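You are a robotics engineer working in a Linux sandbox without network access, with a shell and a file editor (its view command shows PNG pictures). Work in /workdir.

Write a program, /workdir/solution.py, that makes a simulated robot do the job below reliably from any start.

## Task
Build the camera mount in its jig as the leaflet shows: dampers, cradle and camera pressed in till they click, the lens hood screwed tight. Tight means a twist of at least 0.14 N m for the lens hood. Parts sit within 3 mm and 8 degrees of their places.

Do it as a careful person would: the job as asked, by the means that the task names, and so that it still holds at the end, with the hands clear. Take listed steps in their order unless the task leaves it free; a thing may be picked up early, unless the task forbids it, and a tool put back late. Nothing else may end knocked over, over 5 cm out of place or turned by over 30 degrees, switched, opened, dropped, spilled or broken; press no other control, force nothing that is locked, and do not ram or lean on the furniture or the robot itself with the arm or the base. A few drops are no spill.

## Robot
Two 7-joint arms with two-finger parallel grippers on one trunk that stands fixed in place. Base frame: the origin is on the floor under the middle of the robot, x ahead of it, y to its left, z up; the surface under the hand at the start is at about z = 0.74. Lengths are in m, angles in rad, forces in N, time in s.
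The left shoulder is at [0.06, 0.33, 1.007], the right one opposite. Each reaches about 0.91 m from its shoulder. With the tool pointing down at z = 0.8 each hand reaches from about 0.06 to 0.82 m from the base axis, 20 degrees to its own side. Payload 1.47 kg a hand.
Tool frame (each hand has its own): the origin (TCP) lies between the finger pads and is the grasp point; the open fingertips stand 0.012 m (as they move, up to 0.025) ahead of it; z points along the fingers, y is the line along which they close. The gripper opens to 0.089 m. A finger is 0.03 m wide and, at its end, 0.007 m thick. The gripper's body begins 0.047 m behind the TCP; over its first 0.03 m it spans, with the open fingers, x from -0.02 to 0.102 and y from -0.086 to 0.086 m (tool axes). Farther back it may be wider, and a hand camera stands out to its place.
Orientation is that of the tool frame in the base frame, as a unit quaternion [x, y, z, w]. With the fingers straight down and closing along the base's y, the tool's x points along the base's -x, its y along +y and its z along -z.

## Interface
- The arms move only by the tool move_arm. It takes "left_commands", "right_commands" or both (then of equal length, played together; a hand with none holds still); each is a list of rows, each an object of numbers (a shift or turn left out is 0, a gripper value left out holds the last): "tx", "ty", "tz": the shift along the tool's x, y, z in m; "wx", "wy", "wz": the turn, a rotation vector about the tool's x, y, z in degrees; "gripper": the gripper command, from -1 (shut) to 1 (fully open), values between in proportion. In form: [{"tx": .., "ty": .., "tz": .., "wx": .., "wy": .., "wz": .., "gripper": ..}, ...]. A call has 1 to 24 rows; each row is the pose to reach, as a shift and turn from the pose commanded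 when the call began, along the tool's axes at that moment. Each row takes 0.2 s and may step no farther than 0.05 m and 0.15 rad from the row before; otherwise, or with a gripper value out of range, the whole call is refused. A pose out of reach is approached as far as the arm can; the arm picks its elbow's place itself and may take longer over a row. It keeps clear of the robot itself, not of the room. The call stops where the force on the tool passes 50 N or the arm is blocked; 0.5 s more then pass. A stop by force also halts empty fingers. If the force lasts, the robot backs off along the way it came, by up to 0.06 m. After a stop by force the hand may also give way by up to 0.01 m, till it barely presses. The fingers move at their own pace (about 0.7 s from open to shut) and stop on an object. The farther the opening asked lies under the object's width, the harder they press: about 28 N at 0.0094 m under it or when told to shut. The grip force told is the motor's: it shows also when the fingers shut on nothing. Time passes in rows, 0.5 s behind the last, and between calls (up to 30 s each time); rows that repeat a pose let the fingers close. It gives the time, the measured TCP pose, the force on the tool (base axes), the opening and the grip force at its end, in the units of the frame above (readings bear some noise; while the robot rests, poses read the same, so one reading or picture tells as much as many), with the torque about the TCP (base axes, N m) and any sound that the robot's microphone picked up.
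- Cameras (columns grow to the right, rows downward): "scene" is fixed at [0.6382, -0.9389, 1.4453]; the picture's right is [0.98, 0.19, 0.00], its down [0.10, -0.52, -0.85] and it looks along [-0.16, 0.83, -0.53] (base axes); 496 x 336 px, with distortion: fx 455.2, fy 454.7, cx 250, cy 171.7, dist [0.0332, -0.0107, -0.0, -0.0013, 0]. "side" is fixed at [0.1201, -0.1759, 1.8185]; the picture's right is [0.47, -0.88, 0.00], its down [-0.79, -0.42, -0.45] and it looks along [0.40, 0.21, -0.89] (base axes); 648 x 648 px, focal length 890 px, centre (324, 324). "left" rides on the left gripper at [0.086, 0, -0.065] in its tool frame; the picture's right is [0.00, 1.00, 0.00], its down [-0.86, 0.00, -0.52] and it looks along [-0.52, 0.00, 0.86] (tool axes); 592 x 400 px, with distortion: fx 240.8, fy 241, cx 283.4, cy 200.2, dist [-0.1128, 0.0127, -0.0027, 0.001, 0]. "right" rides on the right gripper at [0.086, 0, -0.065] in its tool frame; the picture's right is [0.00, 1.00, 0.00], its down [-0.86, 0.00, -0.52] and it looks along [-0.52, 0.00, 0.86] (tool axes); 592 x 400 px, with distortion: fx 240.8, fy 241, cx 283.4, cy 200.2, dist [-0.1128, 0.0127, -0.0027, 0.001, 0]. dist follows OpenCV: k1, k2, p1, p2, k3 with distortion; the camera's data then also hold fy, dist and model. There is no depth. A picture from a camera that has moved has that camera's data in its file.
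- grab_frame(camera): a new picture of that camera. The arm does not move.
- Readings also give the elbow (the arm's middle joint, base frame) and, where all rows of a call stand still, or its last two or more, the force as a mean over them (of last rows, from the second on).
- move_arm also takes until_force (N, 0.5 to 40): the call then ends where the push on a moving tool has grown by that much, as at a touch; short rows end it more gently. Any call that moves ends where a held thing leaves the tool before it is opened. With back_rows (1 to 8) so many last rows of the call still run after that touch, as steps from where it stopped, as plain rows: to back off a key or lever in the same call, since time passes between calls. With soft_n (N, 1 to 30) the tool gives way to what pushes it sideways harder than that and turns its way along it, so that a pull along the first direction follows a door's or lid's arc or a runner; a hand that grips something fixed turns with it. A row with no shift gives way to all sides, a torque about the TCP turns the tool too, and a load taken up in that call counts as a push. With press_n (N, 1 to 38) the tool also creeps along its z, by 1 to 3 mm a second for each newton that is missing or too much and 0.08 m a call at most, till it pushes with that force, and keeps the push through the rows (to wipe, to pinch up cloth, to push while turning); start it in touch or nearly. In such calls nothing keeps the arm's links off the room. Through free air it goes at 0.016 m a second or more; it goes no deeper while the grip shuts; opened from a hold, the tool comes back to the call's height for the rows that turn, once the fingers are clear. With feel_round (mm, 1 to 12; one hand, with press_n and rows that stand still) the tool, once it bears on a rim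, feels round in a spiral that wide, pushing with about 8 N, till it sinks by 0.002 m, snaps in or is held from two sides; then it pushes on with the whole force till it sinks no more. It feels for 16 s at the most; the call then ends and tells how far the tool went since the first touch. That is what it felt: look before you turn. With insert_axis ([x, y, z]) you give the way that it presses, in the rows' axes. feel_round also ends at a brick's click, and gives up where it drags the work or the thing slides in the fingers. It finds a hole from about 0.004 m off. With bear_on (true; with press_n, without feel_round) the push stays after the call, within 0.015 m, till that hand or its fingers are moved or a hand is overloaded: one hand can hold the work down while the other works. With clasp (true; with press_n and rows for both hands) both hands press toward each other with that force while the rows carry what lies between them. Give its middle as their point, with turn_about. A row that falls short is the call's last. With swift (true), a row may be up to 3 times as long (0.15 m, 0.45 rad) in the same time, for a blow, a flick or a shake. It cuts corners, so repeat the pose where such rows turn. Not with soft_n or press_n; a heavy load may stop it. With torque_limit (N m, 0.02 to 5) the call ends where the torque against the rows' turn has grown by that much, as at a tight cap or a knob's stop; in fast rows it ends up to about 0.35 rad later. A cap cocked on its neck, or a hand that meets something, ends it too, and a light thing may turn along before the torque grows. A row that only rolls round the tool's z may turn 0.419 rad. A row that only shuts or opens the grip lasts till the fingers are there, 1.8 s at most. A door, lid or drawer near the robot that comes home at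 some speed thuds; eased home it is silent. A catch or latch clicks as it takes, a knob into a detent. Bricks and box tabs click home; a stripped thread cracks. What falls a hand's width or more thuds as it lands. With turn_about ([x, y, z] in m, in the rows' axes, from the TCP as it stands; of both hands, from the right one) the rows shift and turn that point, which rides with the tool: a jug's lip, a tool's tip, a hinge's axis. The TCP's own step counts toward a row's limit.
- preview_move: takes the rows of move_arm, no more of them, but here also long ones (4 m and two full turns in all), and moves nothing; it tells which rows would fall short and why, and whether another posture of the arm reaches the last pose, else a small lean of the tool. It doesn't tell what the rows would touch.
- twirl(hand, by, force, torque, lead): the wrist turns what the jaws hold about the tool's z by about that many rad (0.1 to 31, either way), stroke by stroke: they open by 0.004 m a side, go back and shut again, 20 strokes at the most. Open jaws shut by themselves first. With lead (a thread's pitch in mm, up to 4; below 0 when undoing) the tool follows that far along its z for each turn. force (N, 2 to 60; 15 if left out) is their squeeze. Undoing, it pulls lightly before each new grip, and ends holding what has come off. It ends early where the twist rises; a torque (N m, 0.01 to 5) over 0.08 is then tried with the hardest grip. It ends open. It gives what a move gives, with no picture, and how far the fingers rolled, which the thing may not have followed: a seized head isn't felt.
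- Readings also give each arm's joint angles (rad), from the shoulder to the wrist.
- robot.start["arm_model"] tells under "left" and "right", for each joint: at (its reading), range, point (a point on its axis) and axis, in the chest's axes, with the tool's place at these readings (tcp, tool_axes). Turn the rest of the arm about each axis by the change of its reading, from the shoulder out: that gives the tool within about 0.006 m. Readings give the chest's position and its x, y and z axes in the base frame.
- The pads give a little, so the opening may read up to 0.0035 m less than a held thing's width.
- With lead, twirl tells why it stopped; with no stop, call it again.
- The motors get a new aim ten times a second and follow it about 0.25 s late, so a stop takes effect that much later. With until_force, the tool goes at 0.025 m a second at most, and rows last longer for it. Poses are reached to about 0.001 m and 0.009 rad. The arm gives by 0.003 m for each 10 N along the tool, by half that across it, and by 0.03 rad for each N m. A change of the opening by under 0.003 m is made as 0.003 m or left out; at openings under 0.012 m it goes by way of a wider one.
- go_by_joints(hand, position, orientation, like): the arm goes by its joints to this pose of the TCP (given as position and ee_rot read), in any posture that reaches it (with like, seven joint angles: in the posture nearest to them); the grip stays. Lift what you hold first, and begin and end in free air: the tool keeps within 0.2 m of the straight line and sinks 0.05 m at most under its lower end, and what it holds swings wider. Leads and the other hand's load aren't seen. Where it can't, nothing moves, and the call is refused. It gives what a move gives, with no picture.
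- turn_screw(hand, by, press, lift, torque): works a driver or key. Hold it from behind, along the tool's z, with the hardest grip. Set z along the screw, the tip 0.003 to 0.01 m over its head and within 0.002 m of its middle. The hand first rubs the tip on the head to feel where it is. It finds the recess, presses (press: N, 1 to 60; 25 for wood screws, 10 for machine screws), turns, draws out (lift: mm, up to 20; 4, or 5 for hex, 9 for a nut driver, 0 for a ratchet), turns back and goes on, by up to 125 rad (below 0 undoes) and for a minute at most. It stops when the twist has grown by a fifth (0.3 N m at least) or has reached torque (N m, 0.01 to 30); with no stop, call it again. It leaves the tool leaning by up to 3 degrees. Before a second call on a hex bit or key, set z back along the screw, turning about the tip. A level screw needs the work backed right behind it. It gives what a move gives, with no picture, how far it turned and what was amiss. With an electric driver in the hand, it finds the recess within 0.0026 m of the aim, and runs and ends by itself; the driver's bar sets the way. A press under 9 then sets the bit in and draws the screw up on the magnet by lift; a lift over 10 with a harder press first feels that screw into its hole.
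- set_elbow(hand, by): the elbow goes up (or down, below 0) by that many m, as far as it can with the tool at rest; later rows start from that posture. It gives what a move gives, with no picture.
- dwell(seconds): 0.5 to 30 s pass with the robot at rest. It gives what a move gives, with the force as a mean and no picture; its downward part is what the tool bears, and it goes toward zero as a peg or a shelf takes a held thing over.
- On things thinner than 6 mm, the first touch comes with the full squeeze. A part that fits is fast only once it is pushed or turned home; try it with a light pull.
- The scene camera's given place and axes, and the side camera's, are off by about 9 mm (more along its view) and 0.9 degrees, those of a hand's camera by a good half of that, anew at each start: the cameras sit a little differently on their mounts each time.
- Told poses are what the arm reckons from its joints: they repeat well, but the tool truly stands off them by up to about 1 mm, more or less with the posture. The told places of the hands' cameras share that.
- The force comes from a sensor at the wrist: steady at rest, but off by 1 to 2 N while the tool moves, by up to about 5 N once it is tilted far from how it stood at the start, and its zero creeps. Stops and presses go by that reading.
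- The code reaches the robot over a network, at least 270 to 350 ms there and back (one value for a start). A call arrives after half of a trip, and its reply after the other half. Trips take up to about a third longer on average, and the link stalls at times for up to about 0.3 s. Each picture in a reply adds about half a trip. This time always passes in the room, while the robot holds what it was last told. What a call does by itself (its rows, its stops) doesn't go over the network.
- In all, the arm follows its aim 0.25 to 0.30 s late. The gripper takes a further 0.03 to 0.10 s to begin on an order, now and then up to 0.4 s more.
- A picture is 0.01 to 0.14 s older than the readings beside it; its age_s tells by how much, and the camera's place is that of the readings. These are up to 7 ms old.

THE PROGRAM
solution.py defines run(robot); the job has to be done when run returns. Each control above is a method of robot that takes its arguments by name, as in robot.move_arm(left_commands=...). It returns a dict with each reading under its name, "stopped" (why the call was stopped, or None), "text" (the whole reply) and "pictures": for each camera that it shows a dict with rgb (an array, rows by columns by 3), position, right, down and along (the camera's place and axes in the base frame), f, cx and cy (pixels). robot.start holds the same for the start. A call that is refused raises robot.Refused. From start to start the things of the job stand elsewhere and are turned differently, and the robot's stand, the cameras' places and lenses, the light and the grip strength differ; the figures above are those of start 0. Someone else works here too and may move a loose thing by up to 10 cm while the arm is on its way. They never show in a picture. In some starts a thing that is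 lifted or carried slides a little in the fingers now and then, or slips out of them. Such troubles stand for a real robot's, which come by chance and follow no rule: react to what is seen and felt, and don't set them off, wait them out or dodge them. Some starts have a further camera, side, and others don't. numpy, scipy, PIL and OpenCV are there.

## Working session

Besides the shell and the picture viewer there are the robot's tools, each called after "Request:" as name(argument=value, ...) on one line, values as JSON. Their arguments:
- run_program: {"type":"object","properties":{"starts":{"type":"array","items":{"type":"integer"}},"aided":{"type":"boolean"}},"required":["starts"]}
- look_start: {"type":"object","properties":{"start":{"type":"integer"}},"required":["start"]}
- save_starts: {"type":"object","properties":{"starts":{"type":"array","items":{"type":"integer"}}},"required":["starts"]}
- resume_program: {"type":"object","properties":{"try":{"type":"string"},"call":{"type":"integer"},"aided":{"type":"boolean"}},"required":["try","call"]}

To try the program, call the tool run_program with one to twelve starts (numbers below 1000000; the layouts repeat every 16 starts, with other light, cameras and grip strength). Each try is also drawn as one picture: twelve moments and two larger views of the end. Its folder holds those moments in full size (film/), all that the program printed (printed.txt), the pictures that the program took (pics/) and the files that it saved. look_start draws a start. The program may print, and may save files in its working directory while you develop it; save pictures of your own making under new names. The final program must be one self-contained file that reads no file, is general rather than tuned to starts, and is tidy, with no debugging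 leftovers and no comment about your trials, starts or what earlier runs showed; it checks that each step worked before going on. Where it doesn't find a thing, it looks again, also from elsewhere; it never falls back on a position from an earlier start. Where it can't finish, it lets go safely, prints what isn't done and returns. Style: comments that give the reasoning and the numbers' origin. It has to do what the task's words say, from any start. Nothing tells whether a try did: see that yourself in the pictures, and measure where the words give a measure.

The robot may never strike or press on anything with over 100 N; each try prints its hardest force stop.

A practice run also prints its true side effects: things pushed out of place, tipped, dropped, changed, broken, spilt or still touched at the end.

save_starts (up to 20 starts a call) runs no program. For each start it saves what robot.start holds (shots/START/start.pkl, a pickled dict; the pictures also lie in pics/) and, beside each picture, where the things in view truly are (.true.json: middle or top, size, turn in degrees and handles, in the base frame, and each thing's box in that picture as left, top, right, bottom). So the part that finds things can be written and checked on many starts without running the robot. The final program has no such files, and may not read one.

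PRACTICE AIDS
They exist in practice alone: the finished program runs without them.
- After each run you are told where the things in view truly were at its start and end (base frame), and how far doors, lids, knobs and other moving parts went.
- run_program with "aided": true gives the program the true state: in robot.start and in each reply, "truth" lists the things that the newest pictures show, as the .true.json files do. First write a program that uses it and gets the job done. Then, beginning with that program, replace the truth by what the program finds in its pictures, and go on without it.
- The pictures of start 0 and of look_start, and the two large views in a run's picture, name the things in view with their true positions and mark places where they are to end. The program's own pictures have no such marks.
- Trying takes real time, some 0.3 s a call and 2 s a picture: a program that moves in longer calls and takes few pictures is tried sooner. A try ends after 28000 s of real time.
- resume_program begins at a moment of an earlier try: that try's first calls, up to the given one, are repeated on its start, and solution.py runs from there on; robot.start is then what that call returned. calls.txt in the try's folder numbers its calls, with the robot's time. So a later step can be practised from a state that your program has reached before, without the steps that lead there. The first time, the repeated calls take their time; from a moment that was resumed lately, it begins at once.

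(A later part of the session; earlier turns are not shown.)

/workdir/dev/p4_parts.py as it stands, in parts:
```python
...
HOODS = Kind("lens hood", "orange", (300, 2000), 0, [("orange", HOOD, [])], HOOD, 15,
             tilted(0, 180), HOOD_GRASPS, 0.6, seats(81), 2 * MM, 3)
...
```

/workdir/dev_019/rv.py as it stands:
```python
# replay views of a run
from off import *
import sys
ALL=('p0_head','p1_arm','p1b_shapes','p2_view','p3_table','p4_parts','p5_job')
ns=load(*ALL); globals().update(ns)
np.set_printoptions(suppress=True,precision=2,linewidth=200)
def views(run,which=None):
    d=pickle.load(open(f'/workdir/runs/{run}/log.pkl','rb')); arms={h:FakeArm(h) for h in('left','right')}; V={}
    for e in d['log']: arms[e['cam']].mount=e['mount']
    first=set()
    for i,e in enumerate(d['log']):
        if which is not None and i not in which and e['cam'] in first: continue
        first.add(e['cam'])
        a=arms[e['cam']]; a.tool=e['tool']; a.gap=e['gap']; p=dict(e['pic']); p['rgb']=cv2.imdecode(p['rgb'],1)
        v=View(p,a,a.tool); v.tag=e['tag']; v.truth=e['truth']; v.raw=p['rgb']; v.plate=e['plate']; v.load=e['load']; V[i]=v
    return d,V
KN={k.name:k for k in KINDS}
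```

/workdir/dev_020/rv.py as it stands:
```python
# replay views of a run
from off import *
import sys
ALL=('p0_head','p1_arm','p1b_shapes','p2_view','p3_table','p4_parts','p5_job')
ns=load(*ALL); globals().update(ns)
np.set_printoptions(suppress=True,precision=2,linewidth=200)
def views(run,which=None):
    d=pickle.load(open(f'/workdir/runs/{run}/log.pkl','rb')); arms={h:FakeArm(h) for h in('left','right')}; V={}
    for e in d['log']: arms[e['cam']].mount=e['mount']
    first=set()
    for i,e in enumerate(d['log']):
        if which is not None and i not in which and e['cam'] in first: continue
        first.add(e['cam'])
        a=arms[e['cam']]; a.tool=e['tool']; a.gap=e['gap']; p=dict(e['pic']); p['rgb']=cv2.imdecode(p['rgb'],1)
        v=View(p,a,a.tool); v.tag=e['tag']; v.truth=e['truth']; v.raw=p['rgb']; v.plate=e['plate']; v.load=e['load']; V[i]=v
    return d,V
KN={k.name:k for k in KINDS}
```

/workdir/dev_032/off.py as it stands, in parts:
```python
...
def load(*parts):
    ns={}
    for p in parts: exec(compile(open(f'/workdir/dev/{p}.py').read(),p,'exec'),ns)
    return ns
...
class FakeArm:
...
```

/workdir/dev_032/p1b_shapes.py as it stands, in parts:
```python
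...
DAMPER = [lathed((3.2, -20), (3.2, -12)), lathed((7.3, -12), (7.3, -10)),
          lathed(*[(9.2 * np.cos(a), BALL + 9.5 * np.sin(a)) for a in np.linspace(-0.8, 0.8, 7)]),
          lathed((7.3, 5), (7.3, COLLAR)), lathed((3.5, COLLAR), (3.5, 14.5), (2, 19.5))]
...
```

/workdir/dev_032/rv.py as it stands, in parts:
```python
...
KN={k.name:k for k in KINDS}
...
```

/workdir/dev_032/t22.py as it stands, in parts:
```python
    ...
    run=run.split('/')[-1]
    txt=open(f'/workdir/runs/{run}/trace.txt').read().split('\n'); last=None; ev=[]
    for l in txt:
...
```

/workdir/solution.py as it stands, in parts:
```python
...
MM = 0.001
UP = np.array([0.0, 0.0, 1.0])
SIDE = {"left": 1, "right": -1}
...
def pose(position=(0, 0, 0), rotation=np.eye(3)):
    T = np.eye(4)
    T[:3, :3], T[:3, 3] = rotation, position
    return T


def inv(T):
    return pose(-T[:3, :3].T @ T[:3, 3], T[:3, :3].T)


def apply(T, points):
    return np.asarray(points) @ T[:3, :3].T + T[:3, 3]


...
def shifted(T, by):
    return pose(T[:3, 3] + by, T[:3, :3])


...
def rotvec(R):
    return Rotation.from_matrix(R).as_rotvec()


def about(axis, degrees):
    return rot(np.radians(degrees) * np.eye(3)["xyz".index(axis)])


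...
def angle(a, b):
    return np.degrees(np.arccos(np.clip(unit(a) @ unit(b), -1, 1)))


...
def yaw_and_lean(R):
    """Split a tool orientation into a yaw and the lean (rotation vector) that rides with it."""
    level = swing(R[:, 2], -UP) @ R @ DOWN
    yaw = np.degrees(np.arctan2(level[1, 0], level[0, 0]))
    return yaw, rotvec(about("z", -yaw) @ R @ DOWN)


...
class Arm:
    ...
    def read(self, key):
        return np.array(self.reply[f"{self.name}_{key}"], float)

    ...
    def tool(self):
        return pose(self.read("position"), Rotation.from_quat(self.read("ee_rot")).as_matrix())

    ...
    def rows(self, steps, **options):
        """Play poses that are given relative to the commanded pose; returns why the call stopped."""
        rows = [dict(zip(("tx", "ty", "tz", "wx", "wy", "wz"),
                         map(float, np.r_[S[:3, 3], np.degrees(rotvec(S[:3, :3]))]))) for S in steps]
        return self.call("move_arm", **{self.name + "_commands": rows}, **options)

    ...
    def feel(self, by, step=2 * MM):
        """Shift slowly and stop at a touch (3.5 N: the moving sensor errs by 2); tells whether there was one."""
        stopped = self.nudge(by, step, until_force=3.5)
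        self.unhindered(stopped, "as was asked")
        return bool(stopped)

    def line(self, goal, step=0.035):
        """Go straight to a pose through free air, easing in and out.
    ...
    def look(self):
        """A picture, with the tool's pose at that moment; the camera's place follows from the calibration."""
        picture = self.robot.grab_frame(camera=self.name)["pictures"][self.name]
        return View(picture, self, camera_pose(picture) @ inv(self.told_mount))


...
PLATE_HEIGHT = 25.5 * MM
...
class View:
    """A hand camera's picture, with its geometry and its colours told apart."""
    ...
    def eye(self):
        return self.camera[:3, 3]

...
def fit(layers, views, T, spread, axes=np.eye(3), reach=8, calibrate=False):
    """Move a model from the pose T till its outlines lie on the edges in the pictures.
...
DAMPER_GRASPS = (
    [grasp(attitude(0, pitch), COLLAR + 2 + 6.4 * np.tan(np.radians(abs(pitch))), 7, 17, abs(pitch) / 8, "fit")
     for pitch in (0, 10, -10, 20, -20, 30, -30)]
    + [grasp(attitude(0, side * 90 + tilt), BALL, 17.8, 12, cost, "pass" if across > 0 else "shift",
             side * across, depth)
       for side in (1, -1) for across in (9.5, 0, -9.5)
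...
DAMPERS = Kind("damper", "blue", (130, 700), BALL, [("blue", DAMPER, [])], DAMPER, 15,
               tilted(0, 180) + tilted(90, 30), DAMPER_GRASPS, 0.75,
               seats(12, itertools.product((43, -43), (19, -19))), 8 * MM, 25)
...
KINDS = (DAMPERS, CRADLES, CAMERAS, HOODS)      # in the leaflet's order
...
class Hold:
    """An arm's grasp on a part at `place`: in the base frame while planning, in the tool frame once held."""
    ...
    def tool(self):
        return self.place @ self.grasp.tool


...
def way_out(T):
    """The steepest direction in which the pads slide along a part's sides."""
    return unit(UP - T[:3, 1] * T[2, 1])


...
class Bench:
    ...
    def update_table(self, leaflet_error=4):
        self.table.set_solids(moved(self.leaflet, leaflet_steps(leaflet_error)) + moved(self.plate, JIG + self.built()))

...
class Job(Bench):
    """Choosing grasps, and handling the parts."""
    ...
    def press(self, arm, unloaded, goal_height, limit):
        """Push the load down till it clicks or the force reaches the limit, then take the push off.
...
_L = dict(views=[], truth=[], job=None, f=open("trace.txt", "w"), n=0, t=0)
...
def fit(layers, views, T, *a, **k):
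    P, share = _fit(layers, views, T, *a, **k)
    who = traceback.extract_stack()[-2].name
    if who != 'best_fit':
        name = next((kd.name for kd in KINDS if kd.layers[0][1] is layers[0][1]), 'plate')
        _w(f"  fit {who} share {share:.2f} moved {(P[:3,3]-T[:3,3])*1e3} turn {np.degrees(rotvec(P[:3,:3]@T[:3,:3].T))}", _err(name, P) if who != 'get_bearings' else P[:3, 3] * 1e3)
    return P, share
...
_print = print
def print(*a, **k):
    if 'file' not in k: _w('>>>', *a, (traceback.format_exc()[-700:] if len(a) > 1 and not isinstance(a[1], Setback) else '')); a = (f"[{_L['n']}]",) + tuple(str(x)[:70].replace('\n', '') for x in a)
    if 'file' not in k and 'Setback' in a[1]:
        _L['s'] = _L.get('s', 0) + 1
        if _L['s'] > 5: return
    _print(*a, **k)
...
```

View /workdir/tmp/a.png

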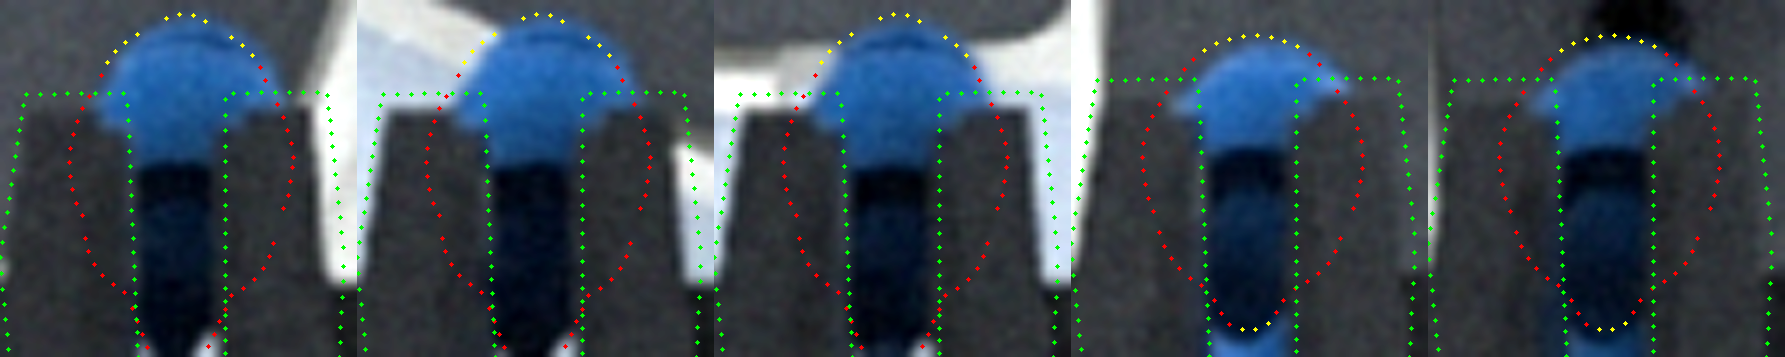

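```bash
cd /workdir; grep -h "PRESSED" runs/0[23]*/trace.txt | sed 's/^\[[^]]*\] //' | awk '{k=($2=="lens")?"hood "$4:$2" "$3; c[k]++} END{for(k in c)print k,c[k]}'; grep "PRESSED \(damper\|cradle\|camera\) False" runs/0[23]*/trace.txt | sed 's/runs\///; s/\/trace.txt//' | cut -c1-120; echo; grep -h "PRESSED lens" runs/0[23]*/trace.txt | sed 's/^\[[^]]*\] //' | awk '{printf "%s ", $5}' | tr ' ' '\n' | sort -n | awk '{a[NR]=$1} END{print a[1],a[int(NR/2)],a[NR-5],a[NR-2],a[NR-1],a[NR]}'
```

```text
hood False 124
camera True 127
cradle False 8
damper True 573
damper False 24
camera False 47
cradle True 135
020_start13:[ 243  443.0] PRESSED camera False 9.3 [-0.   0.1  9.3]
020_start2:[ 111  221.7] PRESSED damper False 6.3 [ 0.6 -0.2  6.3]
020_start2:[ 182  336.8] PRESSED damper False 6.2 [ 0.5 -0.3  6.4]
020_start2:[ 190  366.9] PRESSED damper False 4.4 [2.8 0.6 4.5]
020_start2:[ 201  383.7] PRESSED damper False 5.8 [-0.2  0.   6. ]
020_start2:[ 203  402.6] PRESSED damper False 6.1 [-0.2 -1.5  6.2]
020_start2:[ 212  416.8] PRESSED damper False 6.2 [-0.  -0.4  6.5]
020_start2:[ 214  435.7] PRESSED damper False 5.7 [-0.5 -0.1  5.9]
020_start2:[ 280  548.9] PRESSED damper False -1.4 [ 1.2  0.2 -1.5]
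020_start2:[ 296  575.3] PRESSED damper False 1.2 [ 1.6 -4.1  1.2]
020_start2:[ 312  603.7] PRESSED damper False -8.9 [ 6.   2.8 -9.6]
020_start27:[ 201  398.1] PRESSED damper False 8.9 [0.3 0.3 9.1]
020_start27:[ 203  417.1] PRESSED damper False 6.5 [0.6 1.4 6.6]
020_start27:[ 214  433.3] PRESSED damper False 8.4 [ 1.  -0.6  8.7]
020_start27:[ 273  544.4] PRESSED damper False 5.2 [ 2.8 -2.1  5.4]
020_start27:[ 280  572.6] PRESSED damper False 3.9 [5.7 0.5 4. ]
020_start6:[  71  161.3] PRESSED damper False 6.3 [ 0.1 -0.3  6.4]
020_start6:[ 246  461.0] PRESSED camera False 9.8 [ 0.7  0.  10.1]
020_start6:[ 248  475.2] PRESSED camera False 10.5 [ 6.1 -5.7 10.6]
020_start6:[ 257  489.3] PRESSED camera False 9.8 [ 0.3  0.2 10.2]
021_start4:[ 133  223.5] PRESSED damper False 6.6 [ 0.  -0.2  6.2]
023_start227:[ 257  477.3] PRESSED camera False 8.6 [-0.3 -0.4  7.7]
023_start234:[ 143  264.1] PRESSED damper False 10.6 [ 0.3 -1.7 10.6]
023_start252:[ 311  573.2] PRESSED camera False 10.0 [-0.1  0.  10. ]
025_start298:[ 283  513.6] PRESSED camera False 9.3 [-0.3 -1.   8.8]
026_start304:[ 470  861.7] PRESSED camera False 10.4 [ 0.5  0.6 10.6]
026_start309:[ 170  353.2] PRESSED damper False 5.4 [-0.7 -1.   4.3]
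026_start309:[ 465  921.2] PRESSED cradle False 5.8 [-0.6 -0.2  6. ]
026_start309:[ 467  930.5] PRESSED cradle False 6.4 [-1.5  0.5  6.4]
026_start311:[ 256  450.8] PRESSED damper False 10.3 [-1.9 -1.2 10.6]
026_start318:[ 523 1055.8] PRESSED camera False 9.6 [ 0.3 -0.7  9. ]
026_start319:[ 413  775.1] PRESSED cradle False 6.0 [-0.6 -0.6  6.5]
026_start319:[ 427  815.0] PRESSED cradle False -6.2 [-5.2 -5.2 -5.7]
026_start319:[ 438  831.3] PRESSED cradle False 6.6 [ 0.5 -0.6  6.9]
026_start319:[ 440  850.0] PRESSED cradle False 6.0 [ 2.1 -2.   5.9]
026_start319:[ 450  864.9] PRESSED cradle False 6.2 [-0.5  1.1  6.6]
026_start319:[ 452  883.8] PRESSED cradle False 5.5 [ 2.2 -1.   5.5]
028_start320:[ 305  591.5] PRESSED camera False 2.3 [ 0.2 -1.1  2.8]
028_start320:[ 324  622.5] PRESSED camera False 3.4 [-0.  -2.7  4.1]
028_start320:[ 334  637.7] PRESSED camera False 5.1 [-0.3 -0.8  5.5]
028_start324:[ 295  586.8] PRESSED camera False 5.6 [ 0.6 -0.1  5.8]
028_start324:[ 297  605.6] PRESSED camera False 5.0 [ 0.1 -5.   5.1]
028_start324:[ 307  621.5] PRESSED camera False 5.5 [-0.4 -0.6  5.9]
028_start324:[ 318  656.8] PRESSED camera False 3.4 [ 0.4 -5.1  3.4]
028_start324:[ 329  674.1] PRESSED camera False 5.3 [-0.1 -0.7  5.8]
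028_start325:[ 333  649.1] PRESSED camera False 6.3 [-0.1  0.8  6.6]
028_start325:[ 335  668.3] PRESSED camera False 5.2 [-0.1  1.3  5.2]
028_start325:[ 345  684.0] PRESSED camera False 5.6 [-0.2  0.6  5.8]
029_start306:[ 524  966.2] PRESSED camera False 9.3 [-1.4 -0.8  9.5]
029_start307:[ 530 1020.9] PRESSED camera False 8.3 [-1.4  0.2  8.5]
029_start310:[ 529 1036.5] PRESSED camera False 13.5 [-0.8 -0.1 13.7]
029_start314:[ 545 1053.8] PRESSED camera False 8.7 [-0.4 -0.1  8.9]
029_start329:[ 527 1010.6] PRESSED camera False 9.3 [0.4 0.5 9. ]
029_start333:[ 491  931.9] PRESSED camera False 8.9 [-0.1  0.2  9.2]
030_start326:[ 198  413.7] PRESSED damper False 7.4 [ 0.5 -0.1  7.7]
030_start327:[ 507  992.2] PRESSED camera False 9.8 [-1.2 -0.5  9.8]
030_start328:[ 209  400.3] PRESSED damper False 6.7 [0.8 0.2 6.8]
030_start331:[ 644 1243.2] PRESSED camera False 9.2 [-0.5  0.2  9.5]
030_start334:[ 644 1267.0] PRESSED camera False 8.5 [ 0.3 -0.9  9. ]
030_start335:[ 596 1248.3] PRESSED camera False 11.0 [ 0.5 -0.  11.4]
030_start336:[ 508  981.9] PRESSED camera False 11.4 [ 0.   0.7 11.6]
030_start340:[ 173  334.1] PRESSED damper False 9.5 [-0.8 -1.4  9.5]
030_start343:[ 480  877.7] PRESSED camera False 9.5 [-1.2 -0.5  9.1]
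031_start336:[ 729 1564.7] PRESSED camera False 6.0 [-1.7 -2.7  6.3]
031_start336:[ 739 1598.0] PRESSED camera False 3.3 [-0.1 -6.7  2.8]
031_start336:[ 751 1617.4] PRESSED camera False 7.5 [-0.3 -0.5  8.1]
031_start336:[ 753 1636.4] PRESSED camera False 6.3 [-0.5 -1.8  6.3]
031_start336:[ 762 1650.2] PRESSED camera False 6.1 [-0.2 -1.3  6.6]
031_start336:[ 772 1681.9] PRESSED camera False 3.6 [ 0.  -7.9  3. ]
031_start341:[ 890 1922.1] PRESSED camera False 10.1 [-1.1  0.3 10.2]
032_start341:[ 403  797.0] PRESSED camera False 9.0 [-1.   0.2  9.2]
033_start355:[ 254  464.7] PRESSED camera False 10.4 [-1.1  0.2 10. ]
034_start365:[ 281  493.5] PRESSED camera False 10.4 [-0.2  0.8 10.5]
034_start401:[ 246  442.4] PRESSED camera False 9.5 [-0.6 -0.4  9. ]
034_start403:[ 254  476.7] PRESSED camera False 10.7 [-2.1  0.4  9.9]
034_start403:[ 256  496.1] PRESSED camera False 6.7 [-2.3 -1.1  6.7]
034_start403:[ 264  508.3] PRESSED camera False 10.6 [-0.5  0.6 10.9]
035_start340:[ 182  359.0] PRESSED damper False 9.5 [-0.3 -1.3  8.9]
037_start2016:[ 273  492.6] PRESSED camera False 10.3 [-0.8  0.1 10.5]

-4.8 -1.4 1.1 2.1 3.0 3.8
```

```bash
cd /workdir/dev; cat build_probe.sh 2>/dev/null; cat ../build.sh; cat > mkprobe10.py <<'E'
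import pickle,sys,numpy as np
S=pickle.load(open('s4008.pkl','rb'))
src=''.join(open(f'{p}.py').read() for p in 'p0_head p1_arm p1b_shapes p2_view p3_table p4_parts p5_job p6_dbg'.split())
src+=f'''
_S=dict(mount=np.array({S['mount'].tolist()}),plate=np.array({S['plate'].tolist()}),leaflet=np.array({S['leaflet'].tolist()}))
def _tr(arm,tag):
    arm.look()
    _print(tag,np.round(arm.tool[:3,3]*1e3,1),np.degrees(yaw_and_lean(arm.tool[:3,:3])[1]),arm.force,[(t['name'][:8],t['centre'],t['tilt'],t['yaw']) for t in _L['truth'] if t['name']=='hanger plate' or t['name']=='rubber damper' and t['centre'][0]>.63 and t['centre'][1]>-.1])
def _setup(robot):
    if 'arm_model' not in robot.start: robot.start['arm_model']={pickle.load(open('../shots/4008/start.pkl','rb'))['arm_model']!r}
    robot.start.setdefault('pictures',{{}})
    for h in SIDE: robot.start['pictures'][h]=robot.grab_frame(camera=h)['pictures'][h]
    j=Job(robot); arm=j.arms['right']; arm.mount=_S['mount']; j.plate=j.jig=_S['plate']; j.leaflet=_S['leaflet']; j.table.level=j.plate[2,3]-PLATE_HEIGHT
    free=max(DAMPERS.seats,key=lambda s:(j.plate@s)[0,3]+(j.plate@s)[1,3])
    j.fitted=[(DAMPERS,s) for s in DAMPERS.seats if s is not free]; j.update_table(); j.measured_by=arm; j.arms['left'].parked=True
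    j.leads={{k:[] for k in KINDS}}
    g=DAMPER_GRASPS[1]; arm.load=Hold(arm,DAMPERS,g,inv(g.tool))
    return j,arm,free
'''+open(sys.argv[1]).read()
open('../solution.py','w').write(src)
E
cat > probe10.py <<'E'
def run(robot):
    j,arm,free=_setup(robot); load=arm.load; kind=DAMPERS
    load.place=pose((0,0,0),about('y',8))@load.place
    S=j.plate@free; load.place[:3,3]=apply(inv(arm.tool),S[:3,3]+UP*.013)
    height=S[2,3]; unloaded=arm.force; _tr(arm,'start')
    arm.feel(-UP * (kind.lead_in + 0.007), 1.3 * MM); _tr(arm,'felt')
    _print(j.press(arm, unloaded, height, kind.push)); _tr(arm,'pressed')
    arm.rows([np.eye(4)] * 3, press_n=10, feel_round=3.5, insert_axis=(arm.tool[:3, :3].T @ -UP).tolist()); _print(arm.reply['text'][-500:]); _tr(arm,'round')
    _print(j.press(arm, unloaded, height, kind.push),arm.clicked); _tr(arm,'pressed')
    for i in range(5):
        arm.line(shifted(arm.tool, UP * 0.004), 0.012); _tr(arm,'up')
E
python mkprobe10.py probe10.py; python -c "import ast;ast.parse(open('../solution.py').read())"
```

```text
#!/bin/bash
# build.sh dev | final
cd /workdir/dev
cat p0_head.py p1_arm.py p1b_shapes.py p2_view.py p3_table.py p4_parts.py p5_job.py > ../solution.py
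[ "$1" = dev ] && cat p6_dbg.py >> ../solution.py
python3 -m py_compile ../solution.py && wc -l ../solution.py
```

Request:
resume_program(try="039_start4008", call=177, aided=true)

```text
start 4008: the program ran to its end; ended at 368 s after 33 calls; force stops 0; side effects: dm damper3 is still touched; picture: runs/042_start4008/film.png
truly, at the start (base frame, m): rubber damper middle [0.736, -0.131, 0.76], turned 73.0 degrees; rubber damper middle [0.73, -0.195, 0.76], turned -127.0 degrees; rubber damper middle [0.725, -0.085, 0.76], turned 39.0 degrees; rubber damper middle [0.749, -0.026, 0.76], turned 48.0 degrees; camera cradle middle [0.45, -0.124, 0.747], turned -151.0 degrees; mapping camera middle [0.702, -0.36, 0.766], turned 149.0 degrees; lens hood middle [0.494, 0.102, 0.749], turned -147.0 degrees; damper holder middle [0.615, 0.095, 0.747], turned -90.0 degrees; hanger plate middle [0.63, -0.11, 0.764], turned -90.0 degrees; cradle rest middle [0.6, -0.3, 0.747], turned -90.0 degrees
truly, at the end (base frame, m): rubber damper middle [0.649, -0.152, 0.792], turned 24.0 degrees; rubber damper middle [0.61, -0.066, 0.791], turned -164.0 degrees; rubber damper middle [0.611, -0.152, 0.791], turned -14.0 degrees; rubber damper middle [0.648, -0.066, 0.792], turned 21.0 degrees; camera cradle middle [0.45, -0.124, 0.747], turned -151.0 degrees; mapping camera middle [0.702, -0.36, 0.766], turned 149.0 degrees; lens hood middle [0.494, 0.102, 0.749], turned -147.0 degrees; hanger plate middle [0.63, -0.109, 0.777], turned -89.0 degrees; damper holder middle [0.615, 0.095, 0.747], turned -90.0 degrees; cradle rest middle [0.6, -0.3, 0.747], turned -90.0 degrees; mount leaflet middle [0.881, -0.233, 0.873], turned -90.0 degrees
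start [652.9 -64.5 820.3] [-0.  -6.7 -0. ] [ 2.5 -0.7 10.4] [('rubber d', [0.647, -0.066, 0.785], 14, 16.0), ('hanger p', [0.63, -0.11, 0.764], 0, -90.0)]
felt [652.6 -64.6 820.7] [-0.  -6.8 -0. ] [-0.4 -0.2  1.5] [('rubber d', [0.647, -0.066, 0.786], 14, 16.0), ('hanger p', [0.63, -0.11, 0.764], 0, -90.0)]
0.011676755716914844
pressed [656.3 -64.4 819.4] [-0.1 -6.5 -0. ] [0.9 0.1 3.2] [('rubber d', [0.649, -0.066, 0.785], 20, 18.0), ('hanger p', [0.63, -0.11, 0.764], 0, -90.0)]
ist_force: [1.0, -1.1, 8.1]
right_mean force: [1.53, -0.76, 8.04]
right_torque: [-0.08, -0.01, 0.02]
right_finger_gap: 0.0073
right_grip_force: 28.3
right_joint angles: [0.241, 0.913, 0.279, 1.126, -0.188, 1.234, 0.447]
right_elbow: [0.312, -0.2529, 1.146]
right joints allow a turn about the tool's z of: [2.967, -3.665]
the right tool went since the first touch: [0.0005, -0.0005, -0.0024]
chest position: [-0.0003, 0.0, 1.007]
chest axes: [[1.0, 0.0, 0.0002], [0.0, 1.0, 0.0], [-0.0002, 0.0, 1.0]]
round [656.9 -65.  816.7] [-0.2 -6.4  0. ] [ 1.5 -0.8  8. ] [('rubber d', [0.651, -0.066, 0.784], 17, 24.0), ('hanger p', [0.63, -0.11, 0.764], 0, -90.0)]
0.003309941727312027 True
pressed [652.3 -65.9 810.4] [ 0.  -6.3  0. ] [-0.7 -1.7  8.2] [('rubber d', [0.649, -0.067, 0.778], 2, 21.0), ('hanger p', [0.63, -0.11, 0.764], 0, -90.0)]
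up [652.  -66.  810.3] [ 0.  -6.3  0. ] [ 2.3 -0.3  2.6] [('rubber d', [0.649, -0.067, 0.778], 2, 21.0), ('hanger p', [0.63, -0.11, 0.764], 0, -90.0)]
up [651.2 -66.1 811.4] [ 0.1 -6.5 -0. ] [ 2.7 -0.1 -1.2] [('rubber d', [0.648, -0.067, 0.779], 0, 21.0), ('hanger p', [0.63, -0.11, 0.765], 0, -90.0)]
up [650.5 -66.  815.1] [ 0.2 -6.7 -0. ] [ 0.6 -1.3 -1. ] [('rubber d', [0.648, -0.067, 0.783], 2, 21.0), ('hanger p', [0.63, -0.11, 0.768], 2, -90.0)]
up [650.2 -64.7 820.4] [-0.1 -6.8 -0. ] [ 0.   0.1 -0.5] [('rubber d', [0.648, -0.066, 0.788], 2, 21.0), ('hanger p', [0.63, -0.109, 0.773], 2, -89.0)]
up [650.  -65.1 823.8] [-0.1 -6.8 -0. ] [-0.1  0.3 -0.6] [('rubber d', [0.648, -0.066, 0.792], 2, 21.0), ('hanger p', [0.63, -0.109, 0.777], 2, -89.0)]
```

```bash
cd /workdir; cp final_039.py solution.py; cd dev; nproc; cat > t28.py <<'E'
from rv import *
import multiprocessing as mp
O=pickle.load(open('/tmp/inhand.pkl','rb'))
TN={"damper": "rubber damper", "cradle": "camera cradle", "camera": "mapping camera", "lens hood": "lens hood"}
def mk(o):
    e=o['e']; a=FakeArm(e['cam']); a.mount=e['mount']; a.gap=e['gap']; a.table_colour=o['tc']; p=dict(e['pic']); p['rgb']=cv2.imdecode(p['rgb'],1)
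    v=View(p,a,e['tool']); v.raw=p['rgb']; return v
def old(view,kind,place):
    layers = [("light" if name == "pale" else name, *rest) for name, *rest in kind.layers]
    P, share, k = None, 0, 0
    for swung, slid in itertools.product((0, 6, -6, 14, -14), (0, 3, 6, 10)):
        guess = shifted(view.tool @ pose(rotation=about("y", swung)) @ place, -way_out(view.tool) * slid * MM)
        spread = (0.4, 0.3, 0.8, 0.1, 0.7, 0.1) if P is None else (0.8, 0.3, 2, 0.1, 3, 0.1)
        tried = fit(layers, [view], guess, spread, view.tool[:3, :3], 4)
        if P is None or tried[1] > share + 0.1: P, share = tried; k=(swung,slid)
        if share > 0.9 * kind.sure: break
    return P,share,k
def one(args):
    i,f=args; o=O[i]; e=o['e']; name,place=e['load']; kind=KN[name]; v=mk(o)
    P,share,k=globals()[f](v,kind,place); N=v.tool@place
    yaw,lean=yaw_and_lean(v.tool[:3,:3]); R=about('z',-yaw)
    d=R@(P-N)[:3,3]*1e3; sw=np.degrees(rotvec(v.tool[:3,:3].T@P[:3,:3]@N[:3,:3].T@v.tool[:3,:3]))[1]
    T=[t for t in e['truth'] or [] if t['name']==TN[name]]; err=np.full(3,np.nan); tt=np.nan
    if T:
        t=min(T,key=lambda t:np.linalg.norm(np.array(t['centre'])-N[:3,3])); err=R@(P[:3,3]-t['centre'])*1e3; tt=t['tilt']
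    return dict(i=i,name=name,run=o['run'],v=o['i'],first=o['first'],pitch=np.degrees(lean[1]),share=share,k=k,d=d,sw=sw,err=err,tt=tt,tilt=angle(P[:3,2],UP))
def bench(f,names=TN):
    with mp.Pool(4) as p: return p.map(one,[(i,f) for i,o in enumerate(O) if o['e']['load'][0] in names],20)
def show(r): print(f"  {r['run']} v{r['v']} {'1st' if r['first'] else '2nd'} p{r['pitch']:.0f} sh{r['share']:.2f} {r['k']} d{np.round(r['d'],1)} sw{r['sw']:.1f} tilt{r['tilt']:.0f}/{r['tt']} err{np.round(r['err'],1)}")
if __name__=='__main__':
    cv2.setNumThreads(0)
    R=bench('old'); pickle.dump(R,open('/tmp/old.pkl','wb'))
    for name in TN:
        A=[r for r in R if r['name']==name]; print(name,len(A),'share pct',np.percentile([r['share'] for r in A],[1,5,25,50]),'non-first',sum(r['k']!=(0,0) for r in A))
        for r in A:
            if abs(r['sw'])>3 or r['share']<0.6*KN[name].sure: show(r)
E
export OMP_NUM_THREADS=1 OPENBLAS_NUM_THREADS=1; time python t28.py
```

```text
2
damper 1244 share pct [0.69 0.73 0.81 0.89] non-first 15
  019_start8 v46 1st p20 sh0.00 (0, 0) d[0. 0. 0.] sw-0.0 tilt0/3 err[-3.6 -1.3  1.6]
  020_start13 v44 1st p-0 sh0.80 (0, 6) d[ 1.   0.2 -4.4] sw-6.6 tilt7/1 err[ 1.   1.  -3.5]
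  020_start2 v70 2nd p2 sh0.71 (0, 3) d[-0.4  0.3 -0.4] sw-5.4 tilt5/3 err[ 0.3 -0.2 -0.1]
  020_start2 v72 2nd p6 sh0.79 (-6, 10) d[ 3.6 -2.3 -8.5] sw-12.1 tilt12/6 err[ 3.6 -0.7 -8.8]
  020_start27 v66 1st p0 sh0.75 (0, 3) d[-0.2  1.3  0. ] sw-7.1 tilt7/4 err[-3.7  0.6  1.7]
  020_start27 v67 2nd p7 sh0.76 (0, 3) d[-0.1 -0.1 -1. ] sw-4.1 tilt4/9 err[-3.1  0.2  1.2]
  020_start27 v68 2nd p12 sh0.00 (0, 0) d[0. 0. 0.] sw-0.0 tilt1/9 err[-7.9  2.   0.2]
  020_start6 v21 2nd p-1 sh0.78 (0, 3) d[-0.3 -0.1 -2.9] sw-8.4 tilt8/1 err[-0.1 -0.4 -1.5]
  021_start4 v37 2nd p0 sh0.84 (0, 3) d[-0.5  0.2 -2.7] sw-9.3 tilt9/1 err[-1.6  1.1  0.7]
  023_start263 v30 1st p10 sh0.69 (0, 3) d[ 1.1 -1.3 -1.5] sw-3.2 tilt3/3 err[-1.1 -0.   0.6]
  026_start309 v48 1st p-0 sh0.46 (0, 6) d[-0.6  1.3 -9. ] sw-6.4 tilt7/1 err[-2.5  2.6 -7.3]
  026_start311 v72 1st p10 sh0.80 (-6, 0) d[2.8 1.1 0.9] sw10.2 tilt10/2 err[ 1.3 -1.   2.6]
  026_start311 v73 2nd p2 sh0.73 (0, 0) d[-0.3  0.1  2.8] sw3.7 tilt3/9 err[ 0.9 -0.3  4.8]
  030_start328 v68 1st p10 sh0.77 (0, 3) d[ 0.8  0.7 -1. ] sw-5.5 tilt6/2 err[-1.8 -0.9 -0.5]
  030_start334 v77 2nd p-0 sh0.80 (0, 3) d[-0.6 -0.1 -2. ] sw-8.0 tilt8/2 err[-0.4 -0.2 -0.6]
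  034_start367 v45 2nd p-0 sh0.79 (6, 6) d[-2.4 -0.   1. ] sw-6.0 tilt6/nan err[nan nan nan]
cradle 298 share pct [0.92 0.97 0.99 1.  ] non-first 1
  020_start14 v90 1st p0 sh0.05 (0, 0) d[-0.3 -0.  -0.5] sw-0.2 tilt0/0 err[ 1.2 -1.2 41.7]
  026_start319 v112 2nd p8 sh0.99 (0, 6) d[ 0.5 -0.4 -1.4] sw-17.4 tilt18/17 err[-0.6 -1.1  1. ]
camera 294 share pct [0.31 0.49 0.61 0.74] non-first 9
  028_start320 v76 1st p-30 sh0.53 (6, 0) d[-3.   0.1 -1.4] sw9.0 tilt9/0 err[-1.9  0.8  0.8]
  028_start321 v79 1st p-30 sh0.29 (0, 0) d[-0.1 -0.2  0.1] sw-1.0 tilt1/0 err[-1.3 -0.7  0. ]
  028_start324 v76 1st p-30 sh0.52 (6, 0) d[-3.1 -0.1  0.3] sw7.3 tilt7/0 err[-1.9  0.6  1.4]
  028_start325 v85 2nd p-31 sh0.57 (0, 0) d[ 0.9  0.1 -0.9] sw3.3 tilt3/3 err[-3.1 -0.7  0.6]
  029_start307 v136 1st p-30 sh0.36 (6, 0) d[-1.2 -0.5  0.4] sw5.1 tilt5/0 err[-2.5  0.5  1.3]
  029_start310 v140 1st p-45 sh0.52 (-6, 0) d[-1.2  0.1  3.4] sw-4.4 tilt4/1 err[-2.7  0.1  3.6]
  029_start329 v142 1st p-45 sh0.43 (0, 6) d[-1.9  0.5 -5.9] sw-4.0 tilt4/3 err[-4.   1.4 -4.7]
  029_start329 v143 2nd p-33 sh0.27 (0, 0) d[-0.1 -0.2  0.1] sw-0.2 tilt0/9 err[-5.9  1.1  0.6]
  030_start337 v132 1st p-38 sh0.27 (0, 0) d[-1.7  0.3  0.9] sw-2.2 tilt2/0 err[-2.3 -0.   1.5]
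  031_start336 v164 1st p-30 sh0.54 (14, 0) d[-3.   0.1 -4. ] sw11.3 tilt11/0 err[-6.3 -1.4  1.5]
  038_start3023 v74 1st p10 sh0.50 (0, 0) d[ 1.4 -0.1  0.2] sw-3.5 tilt4/nan err[nan nan nan]
lens hood 264 share pct [0.7  0.85 0.93 0.97] non-first 0
  020_start9 v86 1st p-0 sh0.95 (0, 0) d[ 0.3 -0.1 -4.5] sw3.3 tilt3/9 err[ 2.   0.8 -2.1]
  035_start340 v99 1st p-0 sh0.96 (0, 0) d[ 1.7 -0.1 -2.9] sw3.3 tilt3/8 err[-0.2 -0.8  0.2]
real	1m20.189s
user	2m23.111s
sys	0m12.635s
```

```bash
cd /workdir/dev; cat > t29.py <<'E'
import t28
from t28 import *
def make(sz,tilt_hood,minpts=None,nostem=True,margin=0.1):
    def new(view,kind,place):
        layers = [("light" if name == "pale" else name, *rest) for name, *rest in kind.layers]
        if kind is DAMPERS and nostem: layers=[("blue",DAMPER[:-1],DAMPER[-1:])]
        out=way_out(view.tool); axes=np.c_[np.cross(view.tool[:3,1],out),view.tool[:3,1],out]
        P, share, k = None, 0, 0
        for slid in (0, 3, 6, 10):
            tried = fit(layers, [view], shifted(view.tool @ place, -out * slid * MM), (0.4, 0.3, sz, 0.1, tilt_hood if kind is HOODS else 0.7, 0.1), axes, 4)
            if P is None or tried[1] > share + margin: P, share = tried; k=(0,slid)
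            if share > 0.9 * kind.sure: break
        return P,share,k
    return new
t28.A=make(0.8,0.7); t28.B=make(1.5,3)
def report(R,verbose=True):
    for name in TN:
        A=[r for r in R if r['name']==name]
        if not A: continue
        F=[r for r in A if r['first'] and np.isfinite(r['tt']) and abs(r['err'][2])<20 and r['tt']<90]; E=np.array([r['err'] for r in F])
        print(name,len(A),'share pct',np.percentile([r['share'] for r in A],[1,5,25,50]),'non-first',sum(r['k']!=(0,0) for r in A),'err mean',E.mean(0),'sd',E.std(0),'tilt err rms',np.sqrt(np.mean([(r['tilt']-r['tt'])**2 for r in F])).round(2))
        if verbose:
            for r in A:
                if abs(r['sw'])>3 or r['share']<0.6*KN[name].sure or r['k']!=(0,0) or (r['first'] and (abs(r['err'][2]-1)>3 or r['tt']>4)): show(r)
if __name__=='__main__':
    cv2.setNumThreads(0)
    print('old'); report(pickle.load(open('/tmp/old.pkl','rb')),False)
    for f in sys.argv[1:]:
        R=bench(f); print(f); pickle.dump(R,open(f'/tmp/{f}.pkl','wb')); report(R,f=='B')
E
export OMP_NUM_THREADS=1 OPENBLAS_NUM_THREADS=1; python t29.py A B
```

```text
old
damper 1244 share pct [0.69 0.73 0.81 0.89] non-first 15 err mean [-0.54 -0.09  1.25] sd [1.01 0.8  0.97] tilt err rms 1.17
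cradle 298 share pct [0.92 0.97 0.99 1.  ] non-first 1 err mean [ 0.05 -0.01  0.41] sd [0.84 0.89 0.62] tilt err rms 0.55
camera 294 share pct [0.31 0.49 0.61 0.74] non-first 9 err mean [-0.07 -0.09  1.08] sd [1.38 0.99 0.95] tilt err rms 1.86
lens hood 264 share pct [0.7  0.85 0.93 0.97] non-first 0 err mean [0.49 0.02 0.26] sd [1.   0.9  0.78] tilt err rms 1.72
A
damper 1244 share pct [0.76 0.92 1.   1.  ] non-first 2 err mean [-0.54 -0.08  1.09] sd [1.01 0.79 0.91] tilt err rms 1.08
cradle 298 share pct [0.87 0.96 0.99 1.  ] non-first 0 err mean [ 0.05 -0.01  0.41] sd [0.84 0.89 0.62] tilt err rms 0.55
camera 294 share pct [0.28 0.46 0.61 0.74] non-first 4 err mean [ 0.04 -0.08  1.06] sd [1.21 0.99 1.02] tilt err rms 0.81
lens hood 264 share pct [0.7  0.85 0.93 0.97] non-first 0 err mean [0.49 0.02 0.24] sd [0.99 0.9  0.78] tilt err rms 1.72
B
damper 1244 share pct [0.78 0.91 1.   1.  ] non-first 2 err mean [-0.5  -0.08  1.  ] sd [1.1  0.79 1.09] tilt err rms 1.08
  019_start0 v45 2nd p8 sh1.00 (0, 3) d[ 0.2 -0.2 -2.5] sw-0.2 tilt0/2 err[-0.2 -0.1 -0.5]
  019_start8 v46 1st p20 sh0.00 (0, 0) d[0. 0. 0.] sw-0.0 tilt0/3 err[-3.6 -1.3  1.6]
  020_start2 v22 1st p0 sh1.00 (0, 0) d[-0.1  0.1 -3. ] sw-0.9 tilt1/0 err[ 2.9 -0.1 -2. ]
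  020_start27 v68 2nd p12 sh0.00 (0, 0) d[0. 0. 0.] sw-0.0 tilt1/9 err[-7.9  2.   0.2]
  023_start250 v30 1st p0 sh1.00 (0, 0) d[0.3 0.1 2.9] sw-0.3 tilt0/0 err[-3.5 -0.6  4.9]
  025_start279 v22 1st p-0 sh1.00 (0, 0) d[ 0.2 -0.4  1.2] sw-0.5 tilt1/1 err[-2.3 -1.3  4.1]
  026_start309 v48 1st p-0 sh0.43 (0, 6) d[-0.   1.2 -6.1] sw0.1 tilt0/1 err[-1.9  2.4 -4.5]
cradle 298 share pct [0.87 0.97 0.99 1.  ] non-first 0 err mean [ 0.09 -0.01  0.34] sd [0.85 0.89 0.61] tilt err rms 0.55
  020_start14 v90 1st p0 sh0.05 (0, 0) d[-0.2 -0.  -0.9] sw-0.1 tilt0/0 err[ 1.3 -1.2 41.3]
  021_start4 v54 1st p8 sh1.00 (0, 0) d[ 0.9  0.  -4.3] sw-3.1 tilt3/3 err[-0.1  0.9  1.3]
  026_start319 v112 2nd p8 sh0.44 (0, 0) d[ 1.7 -0.4 -4.3] sw-3.3 tilt4/17 err[ 0.6 -1.2 -1.9]
camera 294 share pct [0.3  0.46 0.61 0.74] non-first 2 err mean [ 0.07 -0.08  1.11] sd [1.21 0.99 0.82] tilt err rms 0.78
  028_start325 v85 2nd p-31 sh0.57 (0, 0) d[ 0.7  0.1 -0.9] sw3.4 tilt3/3 err[-3.3 -0.6  0.6]
  029_start307 v136 1st p-30 sh0.28 (0, 0) d[0.1 0.2 0.5] sw-1.8 tilt2/0 err[-1.3  1.1  1.4]
  029_start310 v140 1st p-45 sh0.24 (0, 0) d[-0.6  0.3 -0.5] sw-1.2 tilt1/1 err[-2.   0.3 -0.2]
  029_start329 v143 2nd p-33 sh0.27 (0, 0) d[-0.1 -0.2  0.1] sw-0.2 tilt0/9 err[-5.9  1.1  0.6]
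  030_start332 v166 1st p-0 sh0.76 (0, 3) d[ 0.8 -0.  -7.3] sw-0.8 tilt1/0 err[1.6 0.6 0.9]
  030_start337 v132 1st p-38 sh0.30 (0, 0) d[ 0.7  0.3 -1.1] sw0.6 tilt1/0 err[ 0.1 -0.1 -0.5]
  031_start336 v164 1st p-30 sh0.42 (0, 0) d[-1.3 -0.1 -1.1] sw-1.3 tilt1/0 err[-4.7 -1.5  4.4]
  034_start405 v78 1st p0 sh0.86 (0, 6) d[-0.8 -0.2 -6.9] sw-1.2 tilt1/nan err[nan nan nan]
  038_start3023 v74 1st p10 sh0.49 (0, 0) d[ 1.5 -0.1  0.1] sw-3.5 tilt4/nan err[nan nan nan]
lens hood 264 share pct [0.79 0.86 0.94 0.97] non-first 0 err mean [0.63 0.02 0.03] sd [1.03 0.9  0.81] tilt err rms 1.65
  020_start4 v70 1st p0 sh0.67 (0, 0) d[ 1.  -0.7 -0.4] sw-3.2 tilt3/9 err[-0.7  0.5  1.6]
  020_start44 v86 1st p-0 sh0.78 (0, 0) d[ 0.5  0.6 -2.2] sw-2.7 tilt3/9 err[-0.5  0.3  1. ]
  020_start9 v86 1st p-0 sh0.93 (0, 0) d[ 0.3 -0.1 -4.3] sw7.0 tilt7/9 err[ 2.   0.9 -2. ]
  020_start9 v87 2nd p-3 sh0.90 (0, 0) d[ 0.2 -0.   0.4] sw5.9 tilt6/6 err[ 2.4  1.5 -1.5]
  020_start9 v122 1st p-0 sh1.00 (0, 0) d[ 0.4  0.2 -0.1] sw3.7 tilt4/5 err[-0.7  0.2  0.7]
  023_start227 v82 1st p0 sh0.95 (0, 0) d[-0.  -0.1 -0.6] sw-3.3 tilt3/0 err[ 1.1 -0.8 -1.1]
  025_start293 v77 2nd p23 sh0.99 (0, 0) d[ 0.6  0.  -1.1] sw-5.4 tilt6/1 err[ 1.2  0.7 -0.7]
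  026_start306 v168 1st p0 sh0.98 (0, 0) d[-0.2  0.1 -0.9] sw-2.2 tilt2/179 err[ 1.3 -0.3 -1.7]
  029_start306 v169 2nd p-12 sh0.97 (0, 0) d[ 0.3 -0.2 -0.5] sw-3.6 tilt4/4 err[ 1.5 -0.6  0.5]
  030_start334 v200 1st p0 sh0.91 (0, 0) d[ 0.5 -0.  -1.4] sw-3.9 tilt4/1 err[ 2.3 -1.1 -1.3]
  035_start335 v100 1st p-0 sh0.96 (0, 0) d[ 1.5  0.  -1. ] sw5.4 tilt5/6 err[-0.1  0.9  1.2]
  035_start340 v99 1st p-0 sh0.88 (0, 0) d[ 1.5 -0.  -2.5] sw6.9 tilt6/8 err[-0.4 -0.7  0.7]
  035_start340 v100 2nd p-3 sh0.93 (0, 0) d[ 0.7 -0.  -0.1] sw4.9 tilt5/5 err[ 0.8 -0.1 -0. ]
```

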